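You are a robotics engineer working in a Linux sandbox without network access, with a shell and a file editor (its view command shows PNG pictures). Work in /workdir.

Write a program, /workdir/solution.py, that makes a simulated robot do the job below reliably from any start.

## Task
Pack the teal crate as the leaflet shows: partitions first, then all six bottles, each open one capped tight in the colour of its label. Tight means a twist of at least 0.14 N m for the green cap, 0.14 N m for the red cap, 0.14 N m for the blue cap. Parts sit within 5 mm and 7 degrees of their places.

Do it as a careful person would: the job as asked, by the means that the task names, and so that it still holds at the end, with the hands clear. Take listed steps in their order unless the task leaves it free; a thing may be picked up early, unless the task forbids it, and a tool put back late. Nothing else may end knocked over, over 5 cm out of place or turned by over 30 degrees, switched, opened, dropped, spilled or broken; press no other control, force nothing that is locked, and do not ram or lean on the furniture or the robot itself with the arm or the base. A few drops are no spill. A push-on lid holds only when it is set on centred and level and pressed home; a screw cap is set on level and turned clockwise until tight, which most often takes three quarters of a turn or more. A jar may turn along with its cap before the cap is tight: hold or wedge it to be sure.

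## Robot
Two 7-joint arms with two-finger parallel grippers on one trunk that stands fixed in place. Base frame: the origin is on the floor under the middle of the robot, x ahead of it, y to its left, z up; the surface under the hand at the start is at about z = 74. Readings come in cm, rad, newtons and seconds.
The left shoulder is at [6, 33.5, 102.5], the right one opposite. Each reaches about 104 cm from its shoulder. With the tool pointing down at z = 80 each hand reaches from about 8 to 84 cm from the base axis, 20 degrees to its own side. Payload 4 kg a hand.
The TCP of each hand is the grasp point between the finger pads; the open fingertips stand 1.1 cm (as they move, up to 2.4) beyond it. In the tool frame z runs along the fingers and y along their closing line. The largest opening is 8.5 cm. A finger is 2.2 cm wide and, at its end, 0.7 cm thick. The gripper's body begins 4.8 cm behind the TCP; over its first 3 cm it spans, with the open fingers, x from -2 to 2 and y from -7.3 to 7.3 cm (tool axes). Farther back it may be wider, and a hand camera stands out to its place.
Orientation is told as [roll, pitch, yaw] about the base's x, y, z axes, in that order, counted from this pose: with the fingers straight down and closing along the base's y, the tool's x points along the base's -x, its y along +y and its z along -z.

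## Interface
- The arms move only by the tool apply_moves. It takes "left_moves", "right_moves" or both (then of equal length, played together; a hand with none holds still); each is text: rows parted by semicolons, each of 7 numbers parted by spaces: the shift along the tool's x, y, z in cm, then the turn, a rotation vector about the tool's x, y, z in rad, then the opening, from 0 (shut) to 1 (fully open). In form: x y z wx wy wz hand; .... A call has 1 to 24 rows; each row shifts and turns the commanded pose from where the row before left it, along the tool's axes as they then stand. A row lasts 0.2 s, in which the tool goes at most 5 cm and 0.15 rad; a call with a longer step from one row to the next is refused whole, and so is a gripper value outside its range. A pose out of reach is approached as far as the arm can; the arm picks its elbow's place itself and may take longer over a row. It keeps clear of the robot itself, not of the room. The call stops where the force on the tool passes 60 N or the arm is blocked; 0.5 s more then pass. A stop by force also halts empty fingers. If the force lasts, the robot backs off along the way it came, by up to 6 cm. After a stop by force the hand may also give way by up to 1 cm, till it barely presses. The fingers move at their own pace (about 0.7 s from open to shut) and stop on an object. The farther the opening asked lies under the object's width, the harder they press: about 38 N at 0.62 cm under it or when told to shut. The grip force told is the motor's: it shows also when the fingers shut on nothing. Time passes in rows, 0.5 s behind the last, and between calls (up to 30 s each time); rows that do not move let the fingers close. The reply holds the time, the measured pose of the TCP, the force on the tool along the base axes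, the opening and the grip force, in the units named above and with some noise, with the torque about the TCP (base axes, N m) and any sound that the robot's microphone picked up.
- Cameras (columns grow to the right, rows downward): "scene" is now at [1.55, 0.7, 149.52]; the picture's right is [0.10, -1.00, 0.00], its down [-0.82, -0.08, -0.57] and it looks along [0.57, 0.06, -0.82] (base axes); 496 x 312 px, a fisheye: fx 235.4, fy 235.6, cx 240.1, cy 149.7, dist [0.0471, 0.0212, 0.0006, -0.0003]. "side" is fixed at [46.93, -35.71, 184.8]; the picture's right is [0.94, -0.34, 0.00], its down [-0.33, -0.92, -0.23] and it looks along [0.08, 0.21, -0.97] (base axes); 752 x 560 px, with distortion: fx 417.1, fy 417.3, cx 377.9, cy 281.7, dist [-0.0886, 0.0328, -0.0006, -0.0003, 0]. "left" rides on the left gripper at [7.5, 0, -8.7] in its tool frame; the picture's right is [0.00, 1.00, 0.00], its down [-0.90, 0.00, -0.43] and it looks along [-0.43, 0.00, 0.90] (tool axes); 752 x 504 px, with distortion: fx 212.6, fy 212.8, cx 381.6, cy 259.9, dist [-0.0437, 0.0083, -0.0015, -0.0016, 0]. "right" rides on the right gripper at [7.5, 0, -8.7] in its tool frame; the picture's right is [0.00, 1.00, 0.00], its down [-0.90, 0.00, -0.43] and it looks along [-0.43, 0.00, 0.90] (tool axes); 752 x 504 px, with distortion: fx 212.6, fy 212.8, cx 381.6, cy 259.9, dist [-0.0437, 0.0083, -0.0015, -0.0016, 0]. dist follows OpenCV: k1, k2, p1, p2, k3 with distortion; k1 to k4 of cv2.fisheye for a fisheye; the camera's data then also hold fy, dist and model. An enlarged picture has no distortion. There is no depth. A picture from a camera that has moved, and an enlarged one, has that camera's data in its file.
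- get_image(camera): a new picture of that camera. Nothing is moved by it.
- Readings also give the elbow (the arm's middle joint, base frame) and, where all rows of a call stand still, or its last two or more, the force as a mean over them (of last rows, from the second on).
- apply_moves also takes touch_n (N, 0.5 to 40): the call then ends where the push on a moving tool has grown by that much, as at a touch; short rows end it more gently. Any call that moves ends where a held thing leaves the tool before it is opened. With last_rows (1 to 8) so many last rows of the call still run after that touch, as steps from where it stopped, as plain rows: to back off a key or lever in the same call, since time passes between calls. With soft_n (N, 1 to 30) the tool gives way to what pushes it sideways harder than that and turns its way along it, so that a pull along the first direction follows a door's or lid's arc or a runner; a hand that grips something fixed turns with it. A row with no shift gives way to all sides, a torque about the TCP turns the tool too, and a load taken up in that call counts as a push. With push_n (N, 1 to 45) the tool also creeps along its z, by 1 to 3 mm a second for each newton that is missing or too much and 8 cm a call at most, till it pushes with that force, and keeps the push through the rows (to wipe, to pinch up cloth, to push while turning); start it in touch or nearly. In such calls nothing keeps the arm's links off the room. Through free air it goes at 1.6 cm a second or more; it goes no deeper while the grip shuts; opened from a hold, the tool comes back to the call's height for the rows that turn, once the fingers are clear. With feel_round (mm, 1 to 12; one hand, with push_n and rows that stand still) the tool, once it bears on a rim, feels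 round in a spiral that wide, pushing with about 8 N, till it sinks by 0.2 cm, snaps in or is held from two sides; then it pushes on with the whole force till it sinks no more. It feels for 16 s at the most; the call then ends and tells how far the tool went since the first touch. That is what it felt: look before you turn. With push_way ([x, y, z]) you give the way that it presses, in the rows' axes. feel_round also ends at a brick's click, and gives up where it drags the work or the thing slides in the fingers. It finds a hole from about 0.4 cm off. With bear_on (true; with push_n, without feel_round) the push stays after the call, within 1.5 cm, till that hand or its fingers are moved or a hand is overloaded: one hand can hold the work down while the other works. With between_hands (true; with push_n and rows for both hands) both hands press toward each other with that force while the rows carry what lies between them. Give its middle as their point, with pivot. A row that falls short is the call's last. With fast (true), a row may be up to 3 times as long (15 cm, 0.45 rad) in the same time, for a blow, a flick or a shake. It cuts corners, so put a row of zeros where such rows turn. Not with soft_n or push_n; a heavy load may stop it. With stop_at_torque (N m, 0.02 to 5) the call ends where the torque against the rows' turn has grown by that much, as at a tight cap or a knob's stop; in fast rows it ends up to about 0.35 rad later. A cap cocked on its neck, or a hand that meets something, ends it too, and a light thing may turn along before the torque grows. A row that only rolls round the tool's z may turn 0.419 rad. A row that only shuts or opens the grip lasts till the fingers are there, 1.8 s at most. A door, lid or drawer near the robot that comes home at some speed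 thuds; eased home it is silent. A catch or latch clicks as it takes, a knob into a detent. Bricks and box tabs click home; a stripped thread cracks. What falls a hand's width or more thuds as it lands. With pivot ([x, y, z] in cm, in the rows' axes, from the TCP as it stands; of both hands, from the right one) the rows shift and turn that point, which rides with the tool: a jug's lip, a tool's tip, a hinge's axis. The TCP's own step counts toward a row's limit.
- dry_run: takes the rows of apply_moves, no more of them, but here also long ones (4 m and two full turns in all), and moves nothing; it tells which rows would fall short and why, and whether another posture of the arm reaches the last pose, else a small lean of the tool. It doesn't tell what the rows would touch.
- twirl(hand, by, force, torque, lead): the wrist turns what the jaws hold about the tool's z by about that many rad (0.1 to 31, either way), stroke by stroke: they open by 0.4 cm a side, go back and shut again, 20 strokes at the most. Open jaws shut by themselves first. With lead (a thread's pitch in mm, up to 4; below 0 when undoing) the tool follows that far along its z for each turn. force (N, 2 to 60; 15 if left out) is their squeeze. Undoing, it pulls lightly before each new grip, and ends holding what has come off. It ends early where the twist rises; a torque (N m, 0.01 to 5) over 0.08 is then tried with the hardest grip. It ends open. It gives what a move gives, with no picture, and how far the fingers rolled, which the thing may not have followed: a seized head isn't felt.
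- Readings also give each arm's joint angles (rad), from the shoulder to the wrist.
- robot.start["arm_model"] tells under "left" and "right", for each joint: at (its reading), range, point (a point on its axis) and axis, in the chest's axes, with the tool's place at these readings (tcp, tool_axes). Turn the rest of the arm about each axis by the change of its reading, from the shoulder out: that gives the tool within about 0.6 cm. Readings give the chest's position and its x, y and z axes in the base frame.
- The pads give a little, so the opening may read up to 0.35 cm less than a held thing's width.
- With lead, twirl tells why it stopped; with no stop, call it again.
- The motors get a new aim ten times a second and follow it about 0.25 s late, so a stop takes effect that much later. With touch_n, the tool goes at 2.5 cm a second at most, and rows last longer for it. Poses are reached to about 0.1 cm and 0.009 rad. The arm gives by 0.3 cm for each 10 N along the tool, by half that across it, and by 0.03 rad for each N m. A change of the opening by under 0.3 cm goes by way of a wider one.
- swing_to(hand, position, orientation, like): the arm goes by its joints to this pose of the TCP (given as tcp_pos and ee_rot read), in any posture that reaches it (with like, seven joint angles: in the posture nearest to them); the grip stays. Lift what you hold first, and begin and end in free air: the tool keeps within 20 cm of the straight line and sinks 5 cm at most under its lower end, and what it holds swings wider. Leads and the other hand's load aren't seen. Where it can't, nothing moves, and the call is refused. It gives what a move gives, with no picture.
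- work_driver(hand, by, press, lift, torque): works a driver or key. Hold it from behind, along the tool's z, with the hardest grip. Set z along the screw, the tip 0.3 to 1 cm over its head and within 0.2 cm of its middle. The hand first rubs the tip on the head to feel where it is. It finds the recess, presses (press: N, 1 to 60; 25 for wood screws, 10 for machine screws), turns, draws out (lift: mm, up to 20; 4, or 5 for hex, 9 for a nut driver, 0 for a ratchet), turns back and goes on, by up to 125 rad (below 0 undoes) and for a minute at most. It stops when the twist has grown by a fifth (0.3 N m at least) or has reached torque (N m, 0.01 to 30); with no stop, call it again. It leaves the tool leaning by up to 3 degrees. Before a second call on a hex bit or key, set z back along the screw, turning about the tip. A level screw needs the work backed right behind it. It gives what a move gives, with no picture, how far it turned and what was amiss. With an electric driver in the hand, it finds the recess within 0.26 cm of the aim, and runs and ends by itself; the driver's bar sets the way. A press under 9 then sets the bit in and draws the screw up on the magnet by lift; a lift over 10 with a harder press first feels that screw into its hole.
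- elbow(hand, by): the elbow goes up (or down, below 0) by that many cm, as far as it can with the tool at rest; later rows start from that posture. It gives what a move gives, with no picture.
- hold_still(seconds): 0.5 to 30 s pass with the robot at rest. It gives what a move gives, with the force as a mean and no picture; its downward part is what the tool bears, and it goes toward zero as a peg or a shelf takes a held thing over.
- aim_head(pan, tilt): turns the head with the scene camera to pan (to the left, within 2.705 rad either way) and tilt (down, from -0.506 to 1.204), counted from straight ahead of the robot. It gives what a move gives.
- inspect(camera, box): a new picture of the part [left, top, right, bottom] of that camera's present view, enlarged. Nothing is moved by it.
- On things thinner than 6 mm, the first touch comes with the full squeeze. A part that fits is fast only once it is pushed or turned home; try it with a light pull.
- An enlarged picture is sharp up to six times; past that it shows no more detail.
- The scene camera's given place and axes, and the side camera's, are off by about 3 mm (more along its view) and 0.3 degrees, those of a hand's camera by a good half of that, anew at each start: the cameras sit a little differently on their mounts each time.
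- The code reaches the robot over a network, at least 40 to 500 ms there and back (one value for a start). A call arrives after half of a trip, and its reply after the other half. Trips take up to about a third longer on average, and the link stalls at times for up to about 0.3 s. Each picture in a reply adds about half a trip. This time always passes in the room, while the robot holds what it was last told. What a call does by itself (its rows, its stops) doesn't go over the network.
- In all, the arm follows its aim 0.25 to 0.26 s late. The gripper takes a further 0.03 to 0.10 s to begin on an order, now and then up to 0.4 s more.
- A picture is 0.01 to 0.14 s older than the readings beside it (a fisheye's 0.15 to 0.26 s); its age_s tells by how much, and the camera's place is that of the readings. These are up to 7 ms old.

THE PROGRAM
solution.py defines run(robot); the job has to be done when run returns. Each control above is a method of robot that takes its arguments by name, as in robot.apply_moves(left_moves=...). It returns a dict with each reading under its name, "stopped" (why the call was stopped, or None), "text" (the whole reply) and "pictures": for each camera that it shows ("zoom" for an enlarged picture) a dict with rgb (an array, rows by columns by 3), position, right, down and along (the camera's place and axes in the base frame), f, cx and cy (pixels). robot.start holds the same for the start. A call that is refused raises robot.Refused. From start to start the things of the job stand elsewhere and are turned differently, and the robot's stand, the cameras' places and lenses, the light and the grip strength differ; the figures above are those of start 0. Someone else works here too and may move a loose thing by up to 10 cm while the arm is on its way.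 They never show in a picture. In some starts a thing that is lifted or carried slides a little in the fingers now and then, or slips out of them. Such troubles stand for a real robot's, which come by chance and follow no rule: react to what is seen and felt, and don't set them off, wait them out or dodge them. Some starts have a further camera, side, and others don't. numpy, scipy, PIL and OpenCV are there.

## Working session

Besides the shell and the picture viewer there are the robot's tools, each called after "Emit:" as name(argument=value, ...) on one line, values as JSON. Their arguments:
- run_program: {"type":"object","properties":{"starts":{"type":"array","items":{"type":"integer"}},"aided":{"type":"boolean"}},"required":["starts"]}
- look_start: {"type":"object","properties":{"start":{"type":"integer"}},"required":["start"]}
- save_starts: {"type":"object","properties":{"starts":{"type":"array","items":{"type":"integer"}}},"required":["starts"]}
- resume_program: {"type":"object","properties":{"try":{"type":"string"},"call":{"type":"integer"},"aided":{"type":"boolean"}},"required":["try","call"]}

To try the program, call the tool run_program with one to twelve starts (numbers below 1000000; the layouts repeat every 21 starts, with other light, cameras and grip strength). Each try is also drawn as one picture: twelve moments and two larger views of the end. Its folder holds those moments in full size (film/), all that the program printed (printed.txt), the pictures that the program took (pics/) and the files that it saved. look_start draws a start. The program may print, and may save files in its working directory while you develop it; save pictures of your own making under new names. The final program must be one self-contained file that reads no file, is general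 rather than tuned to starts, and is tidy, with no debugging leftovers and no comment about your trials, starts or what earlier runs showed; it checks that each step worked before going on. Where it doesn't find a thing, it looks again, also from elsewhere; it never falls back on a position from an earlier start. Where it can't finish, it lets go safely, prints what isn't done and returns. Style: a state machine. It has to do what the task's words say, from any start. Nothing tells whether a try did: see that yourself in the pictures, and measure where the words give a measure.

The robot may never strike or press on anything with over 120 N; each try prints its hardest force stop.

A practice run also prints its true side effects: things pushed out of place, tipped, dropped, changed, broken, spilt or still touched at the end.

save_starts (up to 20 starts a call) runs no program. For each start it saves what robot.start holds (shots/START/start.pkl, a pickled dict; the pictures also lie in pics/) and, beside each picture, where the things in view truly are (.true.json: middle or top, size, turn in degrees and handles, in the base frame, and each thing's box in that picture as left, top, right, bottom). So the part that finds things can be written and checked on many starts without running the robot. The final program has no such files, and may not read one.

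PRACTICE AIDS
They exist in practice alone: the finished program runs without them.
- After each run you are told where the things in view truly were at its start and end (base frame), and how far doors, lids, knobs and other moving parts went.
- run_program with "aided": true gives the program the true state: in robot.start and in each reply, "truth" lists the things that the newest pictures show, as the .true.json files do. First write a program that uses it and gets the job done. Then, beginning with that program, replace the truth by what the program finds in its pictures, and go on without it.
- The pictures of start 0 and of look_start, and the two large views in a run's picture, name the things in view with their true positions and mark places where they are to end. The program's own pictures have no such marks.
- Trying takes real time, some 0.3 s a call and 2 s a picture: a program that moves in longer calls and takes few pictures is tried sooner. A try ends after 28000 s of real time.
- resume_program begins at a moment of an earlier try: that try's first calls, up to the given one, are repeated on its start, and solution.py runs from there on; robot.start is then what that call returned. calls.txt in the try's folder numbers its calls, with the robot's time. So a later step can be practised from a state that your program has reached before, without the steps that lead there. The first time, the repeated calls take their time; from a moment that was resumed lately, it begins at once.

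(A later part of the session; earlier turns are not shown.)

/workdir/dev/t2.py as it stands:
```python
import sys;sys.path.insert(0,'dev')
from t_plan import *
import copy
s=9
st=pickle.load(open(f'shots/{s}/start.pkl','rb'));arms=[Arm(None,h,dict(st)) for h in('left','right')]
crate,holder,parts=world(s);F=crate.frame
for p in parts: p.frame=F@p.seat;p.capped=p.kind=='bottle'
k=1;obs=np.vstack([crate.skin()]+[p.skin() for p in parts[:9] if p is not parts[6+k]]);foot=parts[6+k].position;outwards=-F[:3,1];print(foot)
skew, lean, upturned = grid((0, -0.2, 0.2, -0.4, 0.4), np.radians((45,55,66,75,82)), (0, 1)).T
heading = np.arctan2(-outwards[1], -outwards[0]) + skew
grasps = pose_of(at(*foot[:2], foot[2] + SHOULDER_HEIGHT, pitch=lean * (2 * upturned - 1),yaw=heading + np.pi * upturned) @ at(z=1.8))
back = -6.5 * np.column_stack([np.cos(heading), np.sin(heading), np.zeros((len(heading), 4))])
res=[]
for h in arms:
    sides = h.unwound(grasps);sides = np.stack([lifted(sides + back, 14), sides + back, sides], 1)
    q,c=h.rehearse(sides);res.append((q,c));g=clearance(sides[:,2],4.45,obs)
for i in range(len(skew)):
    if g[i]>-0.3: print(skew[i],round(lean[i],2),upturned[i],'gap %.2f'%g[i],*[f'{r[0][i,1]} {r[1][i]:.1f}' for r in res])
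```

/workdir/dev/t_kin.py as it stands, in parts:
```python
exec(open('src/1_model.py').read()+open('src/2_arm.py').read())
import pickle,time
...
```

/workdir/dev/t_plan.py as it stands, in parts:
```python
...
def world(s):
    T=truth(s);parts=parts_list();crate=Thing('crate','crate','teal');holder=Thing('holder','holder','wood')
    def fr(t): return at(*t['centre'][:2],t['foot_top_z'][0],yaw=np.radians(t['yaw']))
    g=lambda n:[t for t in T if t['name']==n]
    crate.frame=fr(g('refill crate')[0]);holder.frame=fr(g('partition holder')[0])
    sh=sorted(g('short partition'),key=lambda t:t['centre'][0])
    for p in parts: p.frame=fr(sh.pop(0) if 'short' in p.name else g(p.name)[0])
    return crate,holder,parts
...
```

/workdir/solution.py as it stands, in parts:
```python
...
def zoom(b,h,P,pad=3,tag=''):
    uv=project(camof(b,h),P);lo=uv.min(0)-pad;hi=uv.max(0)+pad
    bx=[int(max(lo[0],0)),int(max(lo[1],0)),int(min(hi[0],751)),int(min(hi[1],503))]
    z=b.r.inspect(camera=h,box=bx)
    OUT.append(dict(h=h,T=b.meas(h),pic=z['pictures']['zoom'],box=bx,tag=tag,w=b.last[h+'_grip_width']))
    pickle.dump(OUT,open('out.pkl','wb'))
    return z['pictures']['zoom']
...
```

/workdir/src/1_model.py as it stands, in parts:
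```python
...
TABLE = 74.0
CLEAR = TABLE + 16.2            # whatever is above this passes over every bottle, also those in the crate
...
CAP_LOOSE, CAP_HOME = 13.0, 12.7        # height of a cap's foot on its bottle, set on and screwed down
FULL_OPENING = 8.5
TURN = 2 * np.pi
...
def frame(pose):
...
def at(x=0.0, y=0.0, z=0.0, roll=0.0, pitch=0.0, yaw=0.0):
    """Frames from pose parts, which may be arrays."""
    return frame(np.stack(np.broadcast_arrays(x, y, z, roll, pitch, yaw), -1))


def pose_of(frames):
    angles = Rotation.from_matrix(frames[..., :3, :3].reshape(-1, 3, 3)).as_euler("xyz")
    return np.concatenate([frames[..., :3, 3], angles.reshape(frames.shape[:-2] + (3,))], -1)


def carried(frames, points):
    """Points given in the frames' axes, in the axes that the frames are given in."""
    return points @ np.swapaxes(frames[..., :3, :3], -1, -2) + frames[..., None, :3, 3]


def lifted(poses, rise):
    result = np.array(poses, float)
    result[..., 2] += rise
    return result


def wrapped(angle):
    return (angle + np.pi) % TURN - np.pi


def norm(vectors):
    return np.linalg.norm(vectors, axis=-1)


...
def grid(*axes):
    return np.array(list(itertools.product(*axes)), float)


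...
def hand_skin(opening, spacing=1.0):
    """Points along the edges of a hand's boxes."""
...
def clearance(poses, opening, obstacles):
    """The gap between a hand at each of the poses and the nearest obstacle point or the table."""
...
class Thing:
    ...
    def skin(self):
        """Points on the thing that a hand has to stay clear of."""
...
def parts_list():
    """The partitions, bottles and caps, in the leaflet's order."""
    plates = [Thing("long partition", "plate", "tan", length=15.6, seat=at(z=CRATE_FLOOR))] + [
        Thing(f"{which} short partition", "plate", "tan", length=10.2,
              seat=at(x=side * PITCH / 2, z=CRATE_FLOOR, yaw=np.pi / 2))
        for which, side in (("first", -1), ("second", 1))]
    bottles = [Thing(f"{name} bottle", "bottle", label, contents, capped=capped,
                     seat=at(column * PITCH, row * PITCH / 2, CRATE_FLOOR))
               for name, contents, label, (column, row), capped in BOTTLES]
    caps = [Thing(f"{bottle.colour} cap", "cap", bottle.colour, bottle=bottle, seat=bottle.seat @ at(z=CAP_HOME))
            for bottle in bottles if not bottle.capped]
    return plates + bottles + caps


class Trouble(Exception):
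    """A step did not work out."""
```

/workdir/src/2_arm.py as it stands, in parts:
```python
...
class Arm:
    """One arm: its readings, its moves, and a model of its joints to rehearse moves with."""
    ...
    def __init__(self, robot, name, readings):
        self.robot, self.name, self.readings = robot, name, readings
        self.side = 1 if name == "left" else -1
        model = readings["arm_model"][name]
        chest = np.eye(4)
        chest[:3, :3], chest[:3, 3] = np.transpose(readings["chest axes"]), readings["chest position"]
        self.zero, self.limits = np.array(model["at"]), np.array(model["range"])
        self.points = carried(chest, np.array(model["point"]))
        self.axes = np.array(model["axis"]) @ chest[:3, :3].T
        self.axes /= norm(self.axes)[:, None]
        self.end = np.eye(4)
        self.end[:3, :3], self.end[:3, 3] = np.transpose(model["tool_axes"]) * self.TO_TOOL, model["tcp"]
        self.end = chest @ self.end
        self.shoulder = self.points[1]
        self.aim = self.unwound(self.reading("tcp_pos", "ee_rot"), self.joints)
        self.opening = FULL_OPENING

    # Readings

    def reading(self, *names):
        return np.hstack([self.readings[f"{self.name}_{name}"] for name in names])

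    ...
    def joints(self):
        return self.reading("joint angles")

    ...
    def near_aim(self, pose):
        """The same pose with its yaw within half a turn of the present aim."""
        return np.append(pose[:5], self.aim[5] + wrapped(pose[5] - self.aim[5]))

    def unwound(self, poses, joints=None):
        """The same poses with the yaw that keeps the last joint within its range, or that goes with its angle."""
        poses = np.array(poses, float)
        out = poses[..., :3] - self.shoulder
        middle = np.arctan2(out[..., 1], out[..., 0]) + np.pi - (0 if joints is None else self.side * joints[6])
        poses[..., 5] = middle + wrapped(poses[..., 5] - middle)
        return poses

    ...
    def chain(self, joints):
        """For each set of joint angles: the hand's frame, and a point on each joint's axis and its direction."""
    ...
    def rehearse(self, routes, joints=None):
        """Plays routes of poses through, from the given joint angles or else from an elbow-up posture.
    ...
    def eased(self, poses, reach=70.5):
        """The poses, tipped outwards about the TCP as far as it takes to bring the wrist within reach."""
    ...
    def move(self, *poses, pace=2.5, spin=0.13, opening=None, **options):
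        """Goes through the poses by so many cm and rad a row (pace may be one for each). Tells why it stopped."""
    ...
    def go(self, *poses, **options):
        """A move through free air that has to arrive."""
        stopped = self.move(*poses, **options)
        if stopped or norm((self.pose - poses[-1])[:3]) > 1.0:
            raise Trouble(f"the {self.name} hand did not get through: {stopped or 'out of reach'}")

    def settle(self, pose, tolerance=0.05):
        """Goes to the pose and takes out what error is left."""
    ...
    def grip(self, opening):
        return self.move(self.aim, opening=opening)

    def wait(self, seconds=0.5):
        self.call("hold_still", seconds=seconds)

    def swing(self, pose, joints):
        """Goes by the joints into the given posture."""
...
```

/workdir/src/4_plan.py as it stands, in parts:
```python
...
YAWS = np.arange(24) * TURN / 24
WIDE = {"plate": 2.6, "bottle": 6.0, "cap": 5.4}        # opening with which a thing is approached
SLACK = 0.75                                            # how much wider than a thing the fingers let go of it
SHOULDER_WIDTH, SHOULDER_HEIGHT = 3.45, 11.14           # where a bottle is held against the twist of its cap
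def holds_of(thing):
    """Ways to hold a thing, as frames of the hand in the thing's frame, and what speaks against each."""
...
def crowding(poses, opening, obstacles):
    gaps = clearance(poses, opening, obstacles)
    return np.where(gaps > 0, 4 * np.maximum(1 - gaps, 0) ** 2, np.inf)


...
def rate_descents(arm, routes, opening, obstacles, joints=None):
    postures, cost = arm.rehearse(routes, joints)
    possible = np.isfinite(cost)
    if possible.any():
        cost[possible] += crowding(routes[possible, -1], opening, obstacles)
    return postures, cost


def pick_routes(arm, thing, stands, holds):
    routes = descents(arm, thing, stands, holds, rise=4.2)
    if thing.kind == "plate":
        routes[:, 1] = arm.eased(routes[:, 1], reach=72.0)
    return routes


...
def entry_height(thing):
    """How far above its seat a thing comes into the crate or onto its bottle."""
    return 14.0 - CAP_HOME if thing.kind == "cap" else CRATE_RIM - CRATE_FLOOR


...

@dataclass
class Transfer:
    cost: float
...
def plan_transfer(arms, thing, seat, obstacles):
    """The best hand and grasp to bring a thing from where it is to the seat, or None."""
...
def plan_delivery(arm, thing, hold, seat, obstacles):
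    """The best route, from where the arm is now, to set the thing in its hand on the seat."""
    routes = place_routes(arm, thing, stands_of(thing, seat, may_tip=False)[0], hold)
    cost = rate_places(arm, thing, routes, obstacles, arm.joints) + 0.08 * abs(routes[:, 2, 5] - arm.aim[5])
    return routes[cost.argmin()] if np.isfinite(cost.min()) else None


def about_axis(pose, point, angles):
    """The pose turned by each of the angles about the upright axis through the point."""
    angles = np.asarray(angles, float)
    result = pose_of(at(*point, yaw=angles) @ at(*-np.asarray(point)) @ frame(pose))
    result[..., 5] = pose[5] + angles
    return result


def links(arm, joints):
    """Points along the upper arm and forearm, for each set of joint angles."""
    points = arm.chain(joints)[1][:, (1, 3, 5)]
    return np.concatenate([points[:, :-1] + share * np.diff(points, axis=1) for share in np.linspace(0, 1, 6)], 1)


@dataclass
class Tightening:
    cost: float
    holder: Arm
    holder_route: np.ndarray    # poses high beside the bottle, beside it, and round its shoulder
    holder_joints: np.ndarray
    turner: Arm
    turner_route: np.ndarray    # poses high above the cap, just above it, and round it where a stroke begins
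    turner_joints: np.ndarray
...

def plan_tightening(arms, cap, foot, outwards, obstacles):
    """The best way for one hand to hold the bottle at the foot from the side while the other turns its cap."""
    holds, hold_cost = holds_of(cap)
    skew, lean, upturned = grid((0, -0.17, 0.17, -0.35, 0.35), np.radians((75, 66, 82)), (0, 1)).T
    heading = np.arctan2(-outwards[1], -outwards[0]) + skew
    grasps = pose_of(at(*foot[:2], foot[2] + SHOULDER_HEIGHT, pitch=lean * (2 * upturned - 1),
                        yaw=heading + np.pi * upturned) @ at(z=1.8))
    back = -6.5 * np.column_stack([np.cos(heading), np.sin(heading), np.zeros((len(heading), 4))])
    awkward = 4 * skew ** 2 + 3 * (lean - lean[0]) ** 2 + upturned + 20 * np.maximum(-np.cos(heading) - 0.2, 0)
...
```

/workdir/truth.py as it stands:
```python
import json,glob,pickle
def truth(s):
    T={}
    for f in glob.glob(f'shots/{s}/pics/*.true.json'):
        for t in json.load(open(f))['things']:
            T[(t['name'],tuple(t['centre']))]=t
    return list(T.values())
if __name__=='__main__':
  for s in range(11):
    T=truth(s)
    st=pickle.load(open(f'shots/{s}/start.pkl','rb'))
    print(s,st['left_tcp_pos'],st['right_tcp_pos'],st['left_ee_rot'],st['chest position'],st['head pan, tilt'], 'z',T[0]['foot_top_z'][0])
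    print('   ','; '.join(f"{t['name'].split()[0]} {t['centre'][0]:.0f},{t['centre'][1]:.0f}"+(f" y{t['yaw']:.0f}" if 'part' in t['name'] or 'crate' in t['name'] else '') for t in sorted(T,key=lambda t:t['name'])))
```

```bash
cd /workdir; cat >> dev/t2.py <<'EOF'
print('----')
cap=parts[10];holds,hc=holds_of(cap);holder,turner=arms
tops = pick_routes(turner, cap, at(*foot[:2], foot[2] + CAP_HOME + 0.2, yaw=YAWS)[None], holds[:, None])
tq,tc=turner.rehearse(tops);print(tc[:24]);print(clearance(tops[:24,2],3.9,obs))
sides = holder.unwound(grasps);sides = np.stack([lifted(sides + back, 14), sides + back, sides], 1);q,c=holder.rehearse(sides)
for i in (4,6,8):
    w=carried(frame(sides[i, 2]), hand_skin(SHOULDER_WIDTH));print(lean[i],clearance(tops[:24,2],3.9,w))
    other = np.vstack([links(holder, q[i]).reshape(-1, 3), w[::20]])
    print(norm(links(turner, tq[:24, 2])[:, :, None] - other).min((1, 2)))
EOF
python3 dev/t2.py | sed -n '/----/,$p'
```

```text
----
[0.   0.65 0.   0.   0.   0.   0.   0.   0.   0.   0.   0.   0.   0.   0.   0.   0.   0.   0.   0.   0.   0.   0.   0.  ]
[0.52 0.51 0.46 0.84 0.81 0.42 0.52 0.51 0.46 0.84 0.81 0.42 0.52 0.51 0.46 0.84 0.81 0.42 0.52 0.51 0.46 0.84 0.81 0.42]
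1.1519173063162575 [ 0.47  0.44 -0.04 -0.38 -0.38 -0.28  0.11  0.11 -0.32 -0.38 -0.38 -0.06  0.47  0.44 -0.04 -0.38 -0.38 -0.28  0.11  0.11 -0.32 -0.38 -0.38 -0.06]
[9.54 4.52 4.69 4.88 5.07 5.27 5.47 5.67 5.87 6.07 6.28 6.49 6.7  6.91 7.12 7.34 7.56 7.79 8.02 8.25 8.5  8.75 9.   9.27]
1.3089969389957472 [ 0.66  0.65  0.26 -0.01 -0.01 -0.01  0.3   0.25 -0.01 -0.01 -0.01  0.3   0.66  0.65  0.26 -0.01 -0.01 -0.01  0.3   0.25 -0.01 -0.01 -0.01  0.3 ]
[9.03 6.54 6.66 6.78 6.89 7.01 7.12 7.23 7.34 7.44 7.55 7.65 7.76 7.86 7.96 8.07 8.17 8.27 8.38 8.48 8.59 8.7  8.8  8.91]
1.4311699866353502 [0.84 0.83 0.66 0.33 0.33 0.32 0.41 0.38 0.32 0.32 0.35 0.7  0.84 0.83 0.66 0.33 0.33 0.32 0.41 0.38 0.32 0.32 0.35 0.7 ]
[9.8  7.69 7.82 7.94 8.06 8.18 8.28 8.39 8.49 8.59 8.68 8.78 8.86 8.95 9.04 9.12 9.2  9.28 9.36 9.44 9.51 9.59 9.66 9.73]
```

```bash
cd /workdir; python3 - <<'EOF'
s=open('src/4_plan.py').read()
a=s.index("def plan_tightening")
s=s[:a]+'''def side_routes(arm, foot, outwards):
    """Routes that take a bottle in the crate by its shoulder from outside, and what speaks against each."""
    skew, lean, upturned = grid((0, -0.2, 0.2, -0.5, 0.5, -0.85, 0.85, -1.2, 1.2), np.radians((82, 75)), (0, 1)).T
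    heading = np.arctan2(-outwards[1], -outwards[0]) + skew
    back = -4.5 * np.column_stack([np.cos(heading), np.sin(heading), np.zeros((len(heading), 4))])
    low = arm.unwound(pose_of(at(*foot[:2], foot[2] + SHOULDER_HEIGHT, pitch=lean * (2 * upturned - 1),
                                 yaw=heading + np.pi * upturned) @ at(z=1.8)))
    high = lifted(low + back, 11)
    high[:, 4] *= 0.6
    from_behind = 20 * np.maximum(-np.cos(heading) - 0.2, 0)
    return np.stack([high, low + back, low], 1), abs(skew) + upturned + from_behind


def plan_tightening(arms, cap, foot, outwards, obstacles):
    """The best way for one hand to hold the bottle at the foot from the side while the other turns its cap."""
    holds, hold_cost = holds_of(cap)
    plans = []
    for holder, turner in itertools.permutations(arms):
        sides, side_cost = side_routes(holder, foot, outwards)
        side_postures, strain = rate_descents(holder, sides, SHOULDER_WIDTH + 1.0, obstacles)
        side_links = links(holder, side_postures)
        side_cost += strain + closeness(side_links.reshape(len(sides), -1, 3), links(turner, turner.rest_joints))
        tops = pick_routes(turner, cap, at(*foot[:2], foot[2] + CAP_HOME + 0.2, yaw=YAWS)[None], holds[:, None])
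        top_postures, top_cost = rate_descents(turner, tops, cap.width + SLACK, obstacles)
        top_cost += np.repeat(hold_cost, len(YAWS))
        possible = np.isfinite(top_cost)
        for side in np.argsort(side_cost)[:4]:
            if np.isinf(side_cost[side]) or not possible.any():
                break
            hand = carried(frame(sides[side, 2]), hand_skin(SHOULDER_WIDTH))
            cost = top_cost + closeness(links(turner, top_postures[:, 2]), side_links[side, 2])
            cost[possible] += crowding(tops[possible, 2], cap.width + SLACK, hand)
            for part, steps in itertools.product(np.split(np.arange(len(tops)), len(holds)), (2, 3, 4)):
                order = part[np.argsort(tops[part, 2, 5])]
                worst = np.lib.stride_tricks.sliding_window_view(cost[order], steps + 1).max(1)
                top = order[worst.argmin() + steps]
                plans.append(Tightening(side_cost[side] + worst.min() + 3 / steps,
                                        holder, sides[side], side_postures[side, 0],
                                        turner, tops[top], top_postures[top, 0], steps * YAWS[1]))
    return min((plan for plan in plans if np.isfinite(plan.cost)), key=lambda plan: plan.cost, default=None)

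'''
a=s.index("def links");b=s.index("@dataclass\nclass Tightening")
s=s[:a]+'''def links(arm, joints):
    """Points along the arm from its shoulder to its gripper, for each set of joint angles."""
    points = arm.chain(joints.reshape(-1, 7))[1][:, (1, 3, 5, 6)]
    points = [points[:, :-1] + share * np.diff(points, axis=1) for share in np.linspace(0, 1, 6)]
    return np.concatenate(points, 1).reshape(joints.shape[:-1] + (-1, 3))


def closeness(candidates, other):
    """What speaks against each set of link points for being near those of the other arm."""
    apart = norm(candidates[:, :, None] - other).min((1, 2))
    return np.where(apart > 12, 0.1 * np.maximum(17 - apart, 0) ** 2, np.inf)


'''+s[b:]
open('src/4_plan.py','w').write(s)
s=open('src/2_arm.py').read()
s=s.replace("""        self.opening = FULL_OPENING
""","""        self.opening = FULL_OPENING
        self.rest = self.unwound([40.0, 44.0 * self.side, TABLE + 36, 0.0, 0.0, -1.0 * self.side])
        self.rest_joints = self.rehearse(self.rest[None, None])[0][0, 0]
""")
open('src/2_arm.py','w').write(s)
EOF
cat > dev/t3.py <<'EOF'
import sys;sys.path.insert(0,'dev')
from t_plan import *
st=pickle.load(open(f'shots/0/start.pkl','rb'));arms=[Arm(None,h,dict(st)) for h in('left','right')]
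print([(a.rest,a.rest_joints) for a in arms])
crate,holder,parts=world(0)
for x,y in eval(sys.argv[1]):
  o=[]
  for yaw in np.radians(np.arange(0,180,22.5)):
    c=[]
    for F in (at(x,y,74,yaw=yaw),at(x,y,74,yaw=yaw+np.pi)):
        if -F[0,1]>0.5: continue
        r=side_cost(arms,F,parts,crate);c.append((max(p.cost if p else 99 for p in r),''.join(p.holder.name[0] if p else '-' for p in r)))
    o.append('%.1f%s'%min(c))
  print(x,y,o,flush=True)
EOF
(python3 dev/t3.py "[(56,-22),(50,-10),(70,-20)]" > tmp/a.txt &  python3 dev/t3.py "[(72,4),(52,6),(62,-8)]" > tmp/b.txt; wait); cat tmp/a.txt tmp/b.txt
```

```text
[(array([ 40.  ,  44.  , 110.  ,   0.  ,   0.  ,   5.28]), array([ 0.07,  0.1 ,  0.44,  1.58, -0.04,  1.46, -1.77])), (array([ 40., -44., 110.,   0.,   0.,   1.]), array([ 0.07,  0.1 ,  0.44,  1.58, -0.04,  1.46, -1.77]))]
56 -22 ['3.9lll', '4.4lll', '5.1lll', '4.1lll', '4.0lll', '5.0llr', '7.0lrr', '5.5lll']
50 -10 ['3.9rrr', '5.4llr', '4.4lrl', '4.2lrl', '3.9rll', '4.5llr', '6.9llr', '5.0lrr']
70 -20 ['6.3lll', '4.7lll', '4.9lll', '4.3rll', '3.9lll', '6.1llr', '99.0lr-', '99.0--l']
[(array([ 40.  ,  44.  , 110.  ,   0.  ,   0.  ,   5.28]), array([ 0.07,  0.1 ,  0.44,  1.58, -0.04,  1.46, -1.77])), (array([ 40., -44., 110.,   0.,   0.,   1.]), array([ 0.07,  0.1 ,  0.44,  1.58, -0.04,  1.46, -1.77]))]
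72 4 ['7.5lrr', '5.4llr', '5.0llr', '4.5lrl', '4.1rrl', '4.8rll', '4.4rlr', '5.1lrr']
52 6 ['3.9lrr', '4.9llr', '5.8lrr', '4.2lrl', '3.9rrl', '4.2rlr', '4.5rlr', '5.1lrr']
62 -8 ['3.9llr', '4.1llr', '4.0lrl', '4.3lrl', '3.9rll', '4.1lll', '5.7llr', '4.4lrr']
```

```bash
cd /workdir; cat > src/5_job.py <<'EOF'

# --------------------------------------------------------------------------------------------------- job

TRIES = 5                       # for each part
SNUG = 0.25                     # N m: the twist at which a cap counts as tight, with a margin over the 0.14 asked for


def shifted(route, arm, before, after):
    """The route moved along with a thing whose frame has changed."""
    result = pose_of(after @ np.linalg.inv(before) @ frame(route))
    result[..., 5] = route[..., 5] + wrapped(result[..., 5] - route[..., 5])
    return result


def distance(before, after):
    """How far a thing has moved, with a turn counted at 8 cm from its middle."""
    return norm(after[:3, 3] - before[:3, 3]) + 8 * norm(after[:3, 0] - before[:3, 0])


class Packer:
    """The state machine: each state is a method that does one step, checks it and returns the next state."""

    def __init__(self, robot):
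        self.robot = robot
        readings = dict(robot.start)
        self.arms = [Arm(robot, name, readings) for name in ("left", "right")]
        self.crate, self.holder = Thing("crate", "crate", "teal"), Thing("partition holder", "holder", "wood")
        self.parts = parts_list()
        self.things = [self.crate, self.holder] + self.parts
        self.eyes = Eyes(robot, self.arms, self.things)
        self.thing = self.arm = self.hold = self.route = self.plan = None

    def run(self):
        state = self.survey
        while state:
            try:
                state = state()
            except (Trouble, self.robot.Refused) as trouble:
                print(f"{self.thing.name if self.thing else 'Start'}: {trouble}")
                raise

    # Helpers

    def obstacles(self, *but):
        return np.vstack([thing.skin() for thing in self.things if thing.frame is not None and thing not in but])

    def other(self, arm):
        return self.arms[arm is self.arms[0]]

    def park(self, arm):
        if norm(arm.aim - arm.rest) > 0.1:
            arm.swing(arm.rest, arm.rest_joints)

    def seat(self):
        """Where the present thing belongs."""
        if self.thing.kind == "cap":
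            return at(*self.thing.bottle.position) @ at(z=CAP_HOME)
        return self.crate.frame @ self.thing.seat

    def held_frame(self):
        return frame(self.arm.pose) @ np.linalg.inv(self.hold)

    def holding(self):
        return abs(self.arm.width - self.thing.width) < (0.2 if self.thing.kind == "plate" else 0.35)

    def look_at_crate(self, arm):
        """Finds the crate anew, and with it all that is packed."""
        before = self.crate.frame
        if not self.eyes.locate(arm, self.crate):
            raise Trouble("the crate is not where it was")
        self.shift_packed(before)

    def shift_packed(self, before):
        for part in self.parts:
            if part.packed:
                part.frame = self.crate.frame @ np.linalg.inv(before) @ part.frame

    # States

    def survey(self):
        """Finds all things from above the table."""
        pictures = []
        for arm in self.arms:
            for x, y in ((56, 12), (50, 40)):
                pose = arm.unwound([x, y * arm.side, TABLE + 38, 0, 0, -0.3 * arm.side])
                arm.swing(pose, arm.rehearse(pose[None, None])[0][0, 0])
                pictures.append(self.eyes.overview(arm, grid((36, 92), y * arm.side + np.array([-32, 32]), [TABLE + 5])))
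            self.park(arm)
        self.eyes.search(pictures)
        return self.calibrate

    def calibrate(self):
        """Learns how each hand's camera sits on its mount, from views of the crate from several sides."""
        for arm in self.arms:
            pictures = []
            yaws = arm.unwound(np.array([[*self.crate.position, 0, 0, 0]]))[0]
            out = self.crate.position - arm.shoulder
            heading = np.arctan2(out[1], out[0])
            for turn, height, reach in ((0.6, 21, -1), (2.2, 25, -2), (4.1, 21, 3), (5.6, 28, 2)):
                pose = np.append(self.crate.position + (0, 0, height), (0, 0, heading + turn))
                pose[:2] += reach * np.array([np.cos(pose[5]), np.sin(pose[5])]) - 3 * out[:2] / norm(out[:2])
                pose = arm.eased(pose)
                if pictures:
                    arm.go(pose, pace=4)
                else:
                    arm.swing(pose, arm.rehearse(pose[None, None])[0][0, 0])
                pictures.append(self.eyes.close_up(arm, self.crate))
            self.eyes.calibrate(arm, pictures, self.crate)
            self.park(arm)
        return self.choose_side

    def choose_side(self):
        """The crate is alike both ways round: the open bottles go to the side where the hands can tighten them."""
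        def cost(crate_frame):
            model = [Thing("crate", "crate", "teal", frame=crate_frame)] + parts_list()
            for part in model[1:]:
                part.frame, part.capped = crate_frame @ part.seat, True
            plans = [plan_tightening(self.arms, cap, cap.bottle.position, -crate_frame[:3, 1], np.vstack(
                [part.skin() for part in model if part.kind != "cap" and part is not cap.bottle]))
                for cap in model if cap.kind == "cap"]
            return sum(plan.cost if plan else 100 for plan in plans)

        sides = [side for side in (self.crate.frame, self.crate.frame @ at(yaw=np.pi)) if side[0, 1] > -0.5]
        self.crate.frame = min(sides, key=cost) if len(sides) > 1 else sides[0]
        return self.choose_part

    def choose_part(self):
        """Takes the parts in the leaflet's order, and then the caps that are still to be tightened."""
        for part in self.parts:
            if not part.packed:
                self.thing = part
                return self.approach
        for part in self.parts:
            if part.kind == "cap" and not part.tight:
                self.thing = part
                return self.hold_bottle
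        return self.inspect_work

    def approach(self):
        """Brings a hand high over the thing and looks whether it is still there."""
        thing = self.thing
        plan = plan_transfer(self.arms, thing, self.seat(), self.obstacles(thing, thing.bottle))
        if plan is None:
            raise Trouble("no hand can bring it to its place")
        self.arm, self.hold, before = plan.arm, plan.hold, thing.frame
        self.park(self.other(self.arm))
        self.arm.swing(plan.route[0], plan.joints)
        self.arm.grip(WIDE[thing.kind])
        if not self.eyes.locate(self.arm, thing):
            raise Trouble("it is not where it was")
        if distance(before, thing.frame) > 2:
            return self.approach
        self.route = shifted(plan.route, self.arm, before, thing.frame)
        return self.grasp

    def grasp(self):
        """Looks once more from just above the thing, then goes down round it and shuts the fingers."""
        arm, thing, before = self.arm, self.thing, self.thing.frame
        arm.go(self.route[1])
        if not self.eyes.locate(arm, thing):
            raise Trouble("it is not where it was")
        if distance(before, thing.frame) > 1:
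            arm.go(self.route[0])
            return self.approach
        self.route = shifted(self.route, arm, before, thing.frame)
        arm.go(self.route[1])
        if arm.move(self.route[2], pace=0.35, touch_n=4):
            raise Trouble("the fingers met something on the way down")
        arm.settle(self.route[2])
        arm.grip(0)
        if not self.holding():
            raise Trouble(f"the fingers shut to {arm.width} cm")
        return self.lift

    def lift(self):
        arm = self.arm
        self.eyes.in_hand(arm, self.thing, self.hold, "gripped")
        arm.go((self.route[2] + self.route[1]) / 2, self.route[1], self.route[0], pace=(0.5, 1.0, 2.0))
        if not self.holding():
            raise Trouble("it slipped out of the fingers")
        self.eyes.in_hand(arm, self.thing, self.hold, "lifted")
        return self.carry

    def carry(self):
        """Brings the thing high over its place and looks whether the crate is still there."""
        arm, thing, before = self.arm, self.thing, self.crate.frame
        self.route = plan_delivery(arm, thing, self.hold, self.seat(), self.obstacles(thing, thing.bottle))
        if self.route is None:
            raise Trouble("the hand cannot bring it to its place")
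        arm.go(self.route[0], pace=2.5)
        if not self.holding():
            raise Trouble("it slipped out of the fingers")
        seat = self.seat()
        self.look_at_crate(arm)
        if distance(before, self.crate.frame) > 1:
            return self.carry
        self.route = shifted(self.route, arm, seat, self.seat())
        return self.line_up

    def line_up(self):
        arm, thing = self.arm, self.thing
        if thing.kind == "cap":
            look = lifted(self.route[1], 2.0)
            look[:2] += 2.5 * np.array([np.cos(look[5]), np.sin(look[5])])
            arm.go(arm.eased(look))
            seat = self.seat()
            self.eyes.locate(arm, thing.bottle)
            self.route = shifted(self.route, arm, seat, self.seat())
        if thing.kind != "bottle":
            arm.go(self.route[1], pace=1.5)
        hold = self.eyes.in_hand(arm, thing, self.hold, "entry")
        seat = self.seat()
        if thing.kind == "plate":
            self.look_at_crate(arm)
        goal = frame(self.route[2]) @ np.linalg.inv(self.hold)
        low = arm.near_aim(pose_of(self.seat() @ np.linalg.inv(seat) @ goal @ hold))
        self.hold = hold
        self.route = np.array([self.route[0], lifted(low, entry_height(thing) + 0.6), low])
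        return self.insert

    def insert(self):
        """Lowers the thing by feel and checks how deep it went."""
        arm, thing = self.arm, self.thing
        high, entry, low = self.route
        if thing.kind == "bottle":
            arm.settle(np.array([*entry[:2], arm.aim[2], *entry[3:]]))
            if arm.move(entry, pace=1.0, touch_n=4):
                raise Trouble("it met something above the crate")
        arm.settle(entry)
        if thing.kind == "cap":
            touched = arm.move(lifted(low, -0.2), pace=0.12, touch_n=2.5)
        else:
            touched = (arm.move(lifted(entry, -1.8), pace=0.1, touch_n=2.5)
                       or arm.move(lifted(low, 0.5), lifted(low, -0.5), pace=(0.4, 0.12), touch_n=3))
        short = arm.pose[2] - low[2]
        print("short", round(short, 2), touched)
        if not touched or short > (0.7 if thing.kind == "cap" else 1.0):
            raise Trouble(f"it stopped {short:.1f} cm above its seat")
        return self.screw if thing.kind == "cap" else self.release

    def screw(self):
        """Turns the cap down its thread, stroke by stroke, until the bottle turns along."""
        arm, cap = self.arm, self.thing
        axis, start = self.held_frame()[:3, 3], arm.pose
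        obstacles = self.obstacles(cap, cap.bottle)
        reach = []
        for way in (1, -1):
            arc = about_axis(start, axis, way * YAWS[1:] / 1.0)
            routes = np.array([np.vstack([arc[:count], np.tile(arc[count - 1], (len(arc) - count, 1))])
                               for count in range(1, len(arc) + 1)])
            cost = rate_descents(arm, routes, cap.width + SLACK, obstacles, arm.joints)[1]
            reach.append(way * YAWS[1] * np.cumprod(cost < 5).sum())
        first, last = reach
        print("arc", reach)
        turned, angle, sunk = 0.0, 0.0, 0.0
        while True:
            down = -frame(start)[2, :3] * arm.TO_TOOL
            end = max(last, angle - (2.3 * TURN - turned))
            arc = np.linspace(angle, end, int((angle - end) / 0.13) + 2)[1:]
            stopped = arm.move(*about_axis(arm.aim, axis, arc - angle), spin=0.14, push_n=8, push_way=down.tolist())
            sunk = start[2] - arm.pose[2]
            turned += angle - end
            print("turned", round(turned / TURN, 2), "sunk", round(sunk, 2), stopped, arm.reading("ft_force", "torque"),
                  (arm.pose - about_axis(start, axis, end)).round(2))
            if turned > 2.29 * TURN:
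                break
            arm.grip(cap.width + SLACK)
            arm.aim = arm.pose
            arc = np.linspace(end, first, int((first - end) / 0.13) + 2)
            arm.go(*about_axis(lifted(start, -min(sunk, 0.3)), axis, arc), spin=0.14)
            arm.grip(0)
            angle = first
        return self.release

    def release(self):
        """Lets go, goes up and looks whether the thing is in its place."""
        arm, thing = self.arm, self.thing
        thing.frame = self.held_frame()
        if thing.kind != "plate":
            thing.frame = at(*thing.position)
        arm.grip(thing.width + SLACK)
        arm.aim = arm.pose
        arm.go(lifted(arm.aim, 3), arm.eased(lifted(arm.aim, max(CLEAR + 6 - arm.aim[2], 5))), pace=(0.8, 2.5))
        thing.packed = True
        if thing.bottle:
            thing.bottle.capped = True
        arm.grip(FULL_OPENING)
        self.eyes.check(arm, thing)
        return self.choose_part

    def hold_bottle(self):
        """One hand takes the bottle by its shoulder, so that it cannot turn along with its cap."""
        cap = self.thing
        before = cap.bottle.frame
        plan = self.plan = plan_tightening(self.arms, cap, cap.bottle.position, -self.crate.frame[:3, 1],
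                                           self.obstacles(cap, cap.bottle))
        if plan is None:
            raise Trouble("the hands cannot both reach it")
        arm = self.arm = plan.holder
        self.park(plan.turner)
        arm.swing(plan.holder_route[0], plan.holder_joints)
        arm.grip(SHOULDER_WIDTH + 1.0)
        self.eyes.locate(arm, cap.bottle)
        plan.holder_route = shifted(plan.holder_route, arm, before, cap.bottle.frame)
        plan.turner_route = shifted(plan.turner_route, arm, before, cap.bottle.frame)
        arm.go(plan.holder_route[1], pace=1.5, spin=0.08)
        arm.settle(plan.holder_route[1])
        if arm.move(plan.holder_route[2], pace=0.3, touch_n=4):
            raise Trouble("the holding hand met something")
        arm.settle(plan.holder_route[2])
        arm.grip(0)
        print("holder width", arm.width, arm.reading("ft_force", "torque"))
        return self.tighten

    def tighten(self):
        """The other hand turns the cap in small steps until the twist tells that it is tight."""
        cap, plan = self.thing, self.plan
        arm, before = plan.turner, cap.bottle.frame
        arm.swing(plan.turner_route[0], plan.turner_joints)
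        arm.grip(cap.width + 1.0)
        self.eyes.locate(arm, cap.bottle)
        high, near, low = shifted(plan.turner_route, arm, before, cap.bottle.frame)
        axis = cap.bottle.position
        arm.settle(near)
        if arm.move(low, pace=0.3, touch_n=4):
            raise Trouble("the turning hand met something")
        for stroke in range(3):
            arm.settle(low)
            arm.wait()
            bias = arm.reading("torque")[2]
            arm.grip(cap.width - 0.38)
            steps = about_axis(low, axis, -np.arange(0.1, plan.stroke, 0.1))
            high_count = 0
            for step in steps:
                arm.move(step)
                arm.wait()
                twist = arm.reading("torque")[2] - bias
                print("  twist", round(twist, 2), arm.reading("ft_force", "grip_width", "gripper_force"),
                      plan.holder.reading("torque")[2])
                high_count = high_count + 1 if twist > SNUG else 0
                if high_count == 2:
                    cap.tight = True
                    break
            arm.grip(cap.width + SLACK)
            if cap.tight:
                break
            arm.go(low)
        arm.go(lifted(arm.aim, 3), arm.eased(lifted(arm.aim, 10)), pace=(0.8, 2.5))
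        self.park(arm)
        plan.holder.grip(SHOULDER_WIDTH + 1.0)
        plan.holder.go(plan.holder_route[1], plan.holder_route[0], pace=(0.8, 1.5), spin=0.08)
        if not cap.tight:
            raise Trouble("it does not get tight")
        return self.choose_part

    def inspect_work(self):
        for arm in self.arms:
            self.park(arm)
        self.eyes.check(self.arms[0], self.crate)
        return None


def run(robot):
    Packer(robot).run()
EOF
cat > dev/aided_eyes.py <<'EOF'

import pickle, time
np.set_printoptions(precision=2, suppress=True, linewidth=160)
TRUE_NAME = {"crate": "refill crate", "first short partition": "short partition", "second short partition": "short partition"}
def true_frame(t):
    return at(*t["centre"][:2], t["centre"][2] - t["size"][2] / 2, yaw=np.radians(t["yaw"]))
class Eyes:
    def __init__(self, robot, arms, things):
        self.robot, self.arms, self.things, self.log, self.seen = robot, arms, things, [], []
        self.wide = {a.name: robot.start["pictures"][a.name] for a in arms}
        self.mount = {a.name: np.linalg.inv(frame(a.pose)) @ self.camera(self.wide[a.name]) for a in arms}
        self.note(robot.start["truth"])
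    def note(self, truth):
        names = {t["name"] for t in truth}
        keep = [t for t in self.seen if t["name"] not in names or (t["name"] == "short partition" and sum(u["name"] == "short partition" for u in truth) < 2 and all(norm(np.subtract(t["centre"], u["centre"])) > 3 for u in truth if u["name"] == t["name"]))]
        self.seen = keep + list(truth)
    def camera(self, p):
        F = np.eye(4); F[:3] = np.column_stack([p["right"], p["down"], p["along"], p["position"]]); return F
    def shoot(self, arm, points, tag, thing=None, hold=None):
        w = self.wide[arm.name]
        local = carried(np.linalg.inv(frame(arm.pose) @ self.mount[arm.name]), points)
        xy = local[:, :2] / np.maximum(local[:, 2:], 2); r2 = np.minimum((xy ** 2).sum(1, keepdims=True), 4)
        uv = xy * (1 + w["dist"][0] * r2 + w["dist"][1] * r2 ** 2) * w["f"] + (w["cx"], w["cy"])
        lo, hi = np.clip(uv.min(0), 0, (700, 450)), np.clip(uv.max(0), 50, (751, 503))
        r = self.robot.inspect(camera=arm.name, box=[int(v) for v in (*lo, *hi)])
        p = dict(r["pictures"]["zoom"]); truth = r.get("truth")
        if not truth: truth = self.robot.get_image(camera=arm.name)["truth"]; print("no truth in zoom")
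        self.note(truth)
        p["rgb"] = cv2.imencode(".png", p["rgb"])[1]
        self.log.append(dict(pic=p, arm=arm.name, hand=arm.pose, width=arm.width, tag=tag, name=thing and thing.name, hold=hold, truth=truth, seen=list(self.seen),
                             belief={t.name: (t.frame, t.packed, t.capped) for t in self.things}, time=arm.readings["time_s"]))
        pickle.dump(self.log[-1], open("log.pkl", "ab"))
        return truth
    def around(self, thing, margin, base=None):
        half = {"crate": (9.5, 5.7), "holder": (8.5, 5.5), "plate": (thing.length / 2, 0.2)}.get(thing.kind, (2.3, 2.3))
        return carried(thing.frame if base is None else base, grid((-half[0] - margin, half[0] + margin), (-half[1] - margin, half[1] + margin), (0, thing.height)))
    def overview(self, arm, points): return self.shoot(arm, points, "survey")
    def close_up(self, arm, thing): return self.shoot(arm, self.around(thing, 1.5), "calib", thing)
    def calibrate(self, arm, pictures, crate): pass
    def match(self, thing, near=None):
        c = [t for t in self.seen if t["name"] == TRUE_NAME.get(thing.name, thing.name)]
        near = thing.position if near is None else near
        return min(c, key=lambda t: norm(np.subtract(t["centre"], near)))
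    def set(self, thing, t):
        F = true_frame(t)
        if thing.kind in ("bottle", "cap"): F = at(*F[:3, 3])
        elif thing.frame is not None and F[:3, 0] @ thing.frame[:3, 0] < 0: F = F @ at(yaw=np.pi)
        if thing.frame is not None and distance(thing.frame, F) > 0.3: print("MOVED", thing.name, pose_of(thing.frame), pose_of(F), t["tilt"])
        thing.frame = F
    def search(self, pictures):
        shorts = sorted([t for t in self.seen if t["name"] == "short partition"], key=lambda t: t["centre"][0])
        for thing in self.things:
            self.set(thing, shorts.pop(0) if "short" in thing.name else self.match(thing, np.zeros(3)))
    def locate(self, arm, thing):
        self.shoot(arm, self.around(thing, 2.0 if thing.kind == "crate" or thing.packed else 4.0), "locate", thing)
        self.set(thing, self.match(thing)); return True
    def in_hand(self, arm, thing, hold, tag):
        base = frame(arm.pose) @ np.linalg.inv(hold)
        self.shoot(arm, self.around(thing, 1.0, base), tag, thing, hold)
        if tag == "entry" and thing.kind == "plate":
            self.shoot(self.arms[arm is self.arms[0]], self.around(thing, 2.0, base), "other", thing, hold)
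        centre = carried(base, np.array([[0, 0, thing.height / 2 - 0.15 * (thing.kind == "bottle" and not thing.capped)]]))[0]
        t = self.match(thing, centre); d = np.array(t["centre"]) - centre
        print("  in hand", tag, thing.name, d @ base[:3, :3], "tilt", t["tilt"], "expected", round(np.degrees(np.arccos(min(base[2, 2], 1))), 1), "w", arm.width, "t", arm.readings["time_s"])
        if tag == "entry" and norm(d) > 0.12: return at(*(-d @ base[:3, :3])) @ hold
        return hold
    def check(self, arm, thing):
        self.shoot(arm, self.around(self.things[0], 1.0), "check", thing)
        t = self.match(thing); c = carried(np.linalg.inv(true_frame(self.match(self.things[0]))), np.array([t["centre"]]))[0]
        print("PLACED", thing.name, arm.name, c, "tilt", t["tilt"], "t", arm.readings["time_s"], "real", round(time.time() - T0))
T0 = time.time()
EOF
cat src/1_model.py src/2_arm.py dev/aided_eyes.py src/4_plan.py src/5_job.py > solution.py; python3 -c "import solution"
```

```text
(no output)
```

Emit:
run_program(starts=[0], aided=true)

```text
start 0: the program crashed; ended at 274 s after 143 calls; force stops 0; side effects: none; picture: runs/014_start0/film.png
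truly, at the start (base frame, cm): refill crate middle [55.8, -3.1, 77.4], turned 141.0 degrees; long partition middle [75.5, 20.3, 77.6], turned -70.0 degrees; short partition middle [67.7, 19.6, 77.6], turned -70.0 degrees; short partition middle [72.6, 17.1, 77.6], turned -70.0 degrees; ketchup bottle middle [60.2, 41.1, 81.2], turned 128.0 degrees; fish sauce bottle middle [54.9, -24.5, 81.2], turned 137.0 degrees; chilli sauce bottle middle [51.1, 17.9, 81.2], turned -31.0 degrees; vinegar bottle middle [84.9, -32.2, 81.0], turned -37.0 degrees; soy sauce bottle middle [73.0, 2.9, 81.0], turned -70.0 degrees; cooking oil bottle middle [68.8, -50.3, 81.0], turned 22.0 degrees; green cap middle [62.3, -44.9, 74.8], turned -9.0 degrees; red cap middle [49.7, -37.0, 74.8], turned 55.0 degrees; blue cap middle [71.3, -4.7, 74.8], turned -30.0 degrees; partition holder middle [72.0, 19.0, 75.0], turned -70.0 degrees
truly, at the end (base frame, cm): refill crate middle [55.8, -3.1, 77.4], turned 141.0 degrees; long partition middle [55.9, -3.0, 77.5], turned -39.0 degrees; short partition middle [53.7, -1.4, 77.5], turned -129.0 degrees; short partition middle [58.0, -4.7, 77.5], turned -129.0 degrees; ketchup bottle middle [60.5, 41.0, 81.2], turned 130.0 degrees; fish sauce bottle middle [54.9, -24.5, 81.2], turned 137.0 degrees; chilli sauce bottle middle [51.1, 17.9, 81.2], turned -31.0 degrees; vinegar bottle middle [84.9, -32.2, 81.0], turned -37.0 degrees; soy sauce bottle middle [73.0, 2.9, 81.0], turned -70.0 degrees; cooking oil bottle middle [68.8, -50.3, 81.0], turned 22.0 degrees; green cap middle [62.3, -44.9, 74.8], turned -9.0 degrees; red cap middle [49.7, -37.0, 74.8], turned 55.0 degrees; blue cap middle [71.3, -4.7, 74.8], turned -30.0 degrees; partition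 holder middle [72.0, 19.0, 75.0], turned -70.0 degrees
lt 0 expected 0.2 w 0.27 t 130.8
short -0.0 stopped in row 21 (left hand): the force on the tool changed by as much as was asked; the commanded pose now lies on the row's line, as far along as the tool got
PLACED long partition left [0.  0.  3.5] tilt 0 t 151.6 real 160
  in hand gripped first short partition [0.   0.01 0.05] tilt 0 expected 0.4 w 0.28 t 175.3
  in hand lifted first short partition [0.01 0.02 0.  ] tilt 0 expected 0.3 w 0.28 t 179.0
  in hand entry first short partition [-0.07  0.03  0.07] tilt 1 expected 0.5 w 0.28 t 184.0
short 0.03 stopped in row 18 (left hand): the force on the tool changed by as much as was asked; the commanded pose now lies on the row's line, as far along as the tool got
PLACED first short partition left [2.7 0.  3.5] tilt 0 t 202.3 real 222
  in hand gripped second short partition [-0.02  0.02 -0.04] tilt 0 expected 0.3 w 0.32 t 223.8
  in hand lifted second short partition [-0.05 -0.03 -0.03] tilt 2 expected 2.0 w 0.32 t 227.6
  in hand entry second short partition [-0.08  0.1   0.05] tilt 0 expected 0.0 w 0.32 t 232.8
short 0.08 stopped in row 20 (left hand): the force on the tool changed by as much as was asked; the commanded pose now lies on the row's line, as far along as the tool got
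PLACED second short partition left [-2.72 -0.14  3.5 ] tilt 0 t 253.4 real 284
  in hand gripped ketchup bottle [-0.06  0.04 -0.08] tilt 0 expected 0.4 w 3.13 t 271.0
ketchup bottle: the left hand did not get through: stopped in row 11 (left hand): the held thing left the tool; the commanded pose is now the measured one
Traceback (most recent call last):
  File "solution.py", line 1037, in run
    Packer(robot).run()
    ~~~~~~~~~~~~~~~~~^^
  File "solution.py", line 710, in run
    state = state()
  File "solution.py", line 851, in lift
    arm.go((self.route[2] + self.route[1]) / 2, self.route[1], self.route[0], pace=(0.5, 1.0, 2.0))
    ~~~~~~^^^^^^^^^^^^^^^^^^^^^^^^^^^^^^^^^^^^^^^^^^^^^^^^^^^^^^^^^^^^^^^^^^^^^^^^^^^^^^^^^^^^^^^^^
  File "solution.py", line 367, in go
    raise Trouble(f"the {self.name} hand did not get through: {stopped or 'out of reach'}")
<run_path>.Trouble: the left hand did not get through: stopped in row 11 (left hand): the held thing left the tool; the commanded pose is now the measured one
```

View /workdir/runs/014_start0/film.png

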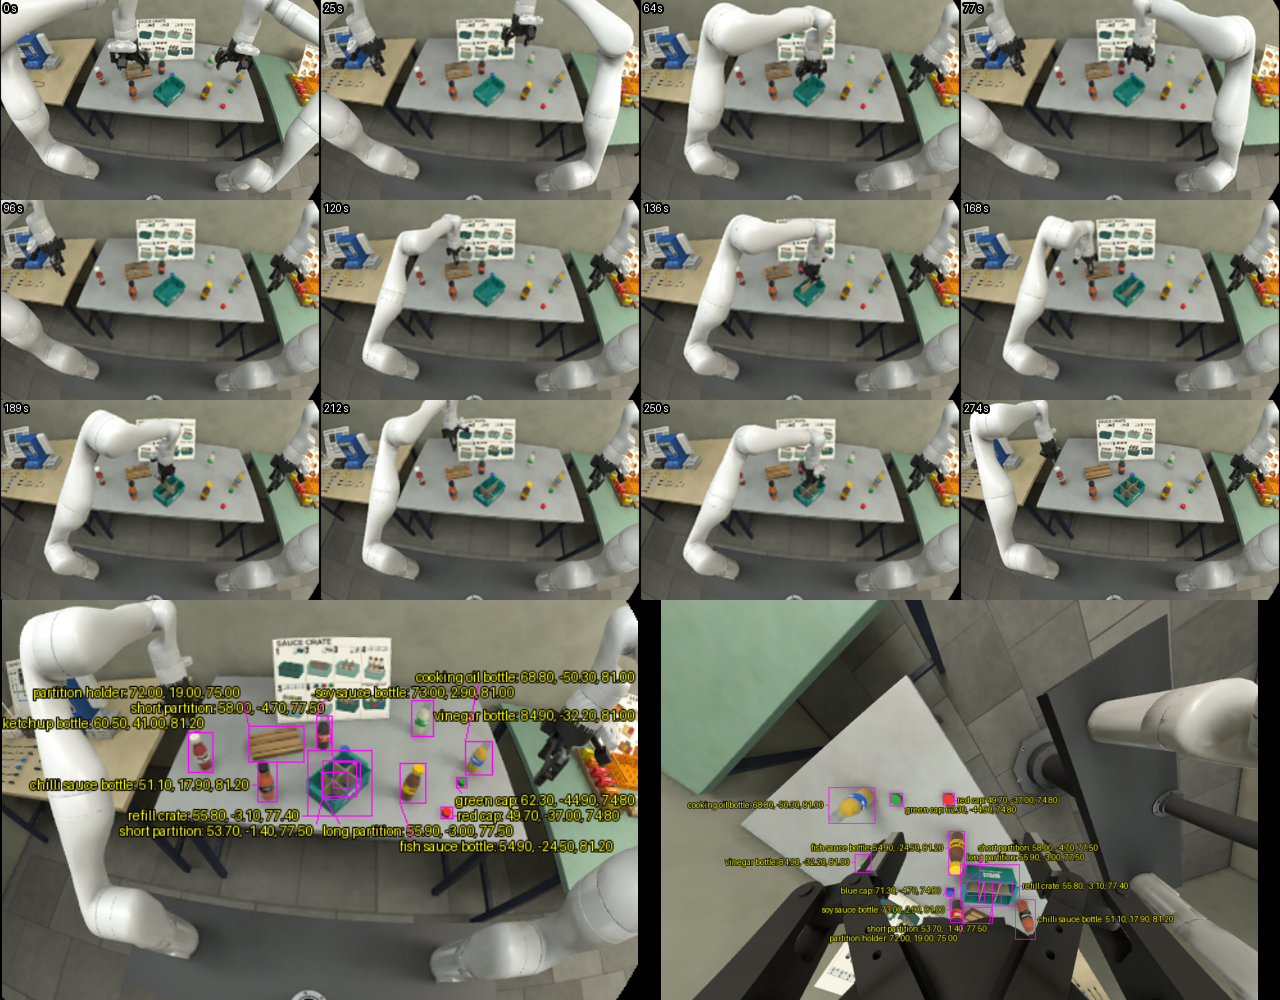

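```bash
cd /workdir; head -12 runs/014_start0/printed.txt | cut -c1-200; tail -8 runs/014_start0/calls.txt | cut -c1-400; ls runs/014_start0 runs/014_start0/film
```

```text
  in hand gripped long partition [0.1  0.01 0.03] tilt 3 expected 2.7 w 0.27 t 121.2
  in hand lifted long partition [0.07 0.02 0.06] tilt 8 expected 8.4 w 0.27 t 124.9
  in hand entry long partition [-0.01  0.01  0.11] tilt 0 expected 0.2 w 0.27 t 130.8
short -0.0 stopped in row 21 (left hand): the force on the tool changed by as much as was asked; the commanded pose now lies on the row's line, as far along as the tool got
PLACED long partition left [0.  0.  3.5] tilt 0 t 151.6 real 160
  in hand gripped first short partition [0.   0.01 0.05] tilt 0 expected 0.4 w 0.28 t 175.3
  in hand lifted first short partition [0.01 0.02 0.  ] tilt 0 expected 0.3 w 0.28 t 179.0
  in hand entry first short partition [-0.07  0.03  0.07] tilt 1 expected 0.5 w 0.28 t 184.0
short 0.03 stopped in row 18 (left hand): the force on the tool changed by as much as was asked; the commanded pose now lies on the row's line, as far along as the tool got
PLACED first short partition left [2.7 0.  3.5] tilt 0 t 202.3 real 222
  in hand gripped second short partition [-0.02  0.02 -0.04] tilt 0 expected 0.3 w 0.32 t 223.8
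  in hand lifted second short partition [-0.05 -0.03 -0.03] tilt 2 expected 2.0 w 0.32 t 227.6
136 263.6 s inspect
137 264.5 s apply_moves
138 267.8 s apply_moves
139 268.6 s apply_moves
140 269.8 s hold_still
141 271.0 s apply_moves
142 271.1 s inspect
143 274.1 s apply_moves
runs/014_start0:
calls.txt
film
film.png
log.pkl
pics
printed.txt
solution.py

runs/014_start0/film:
00_0s.png
01_25s.png
02_64s.png
03_77s.png
04_96s.png
05_120s.png
06_136s.png
07_168s.png
08_189s.png
09_212s.png
10_250s.png
11_274s.png
```

```bash
cd /workdir; python3 - <<'EOF'
s=open('src/5_job.py').read()
s=s.replace("""                raise

""","""                state = self.recover

""")
s=s.replace("""    def inspect_work(self):""","""    def recover(self):
        arm, thing = self.arm, self.thing
        print("RECOVER", arm.pose, arm.width, arm.readings["time_s"])
        self.eyes.shoot(arm, self.eyes.around(thing, 8), "trouble", thing)
        print("   ", self.eyes.match(thing))
        thing.failures.append(1)
        if len(thing.failures) > 2 or self.holding() or thing.packed:
            return None
        arm.aim = arm.pose
        arm.grip(thing.width + 1.5)
        arm.go(arm.eased(lifted(arm.aim, max(CLEAR + 10 - arm.aim[2], 0))))
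        self.eyes.locate(arm, thing)
        if self.eyes.match(thing)["tilt"] > 10:
            return None
        return self.choose_part

    def inspect_work(self):""")
open('src/5_job.py','w').write(s)
EOF
cat src/1_model.py src/2_arm.py dev/aided_eyes.py src/4_plan.py src/5_job.py > solution.py; python3 -c "import solution"
```

```text
(no output)
```

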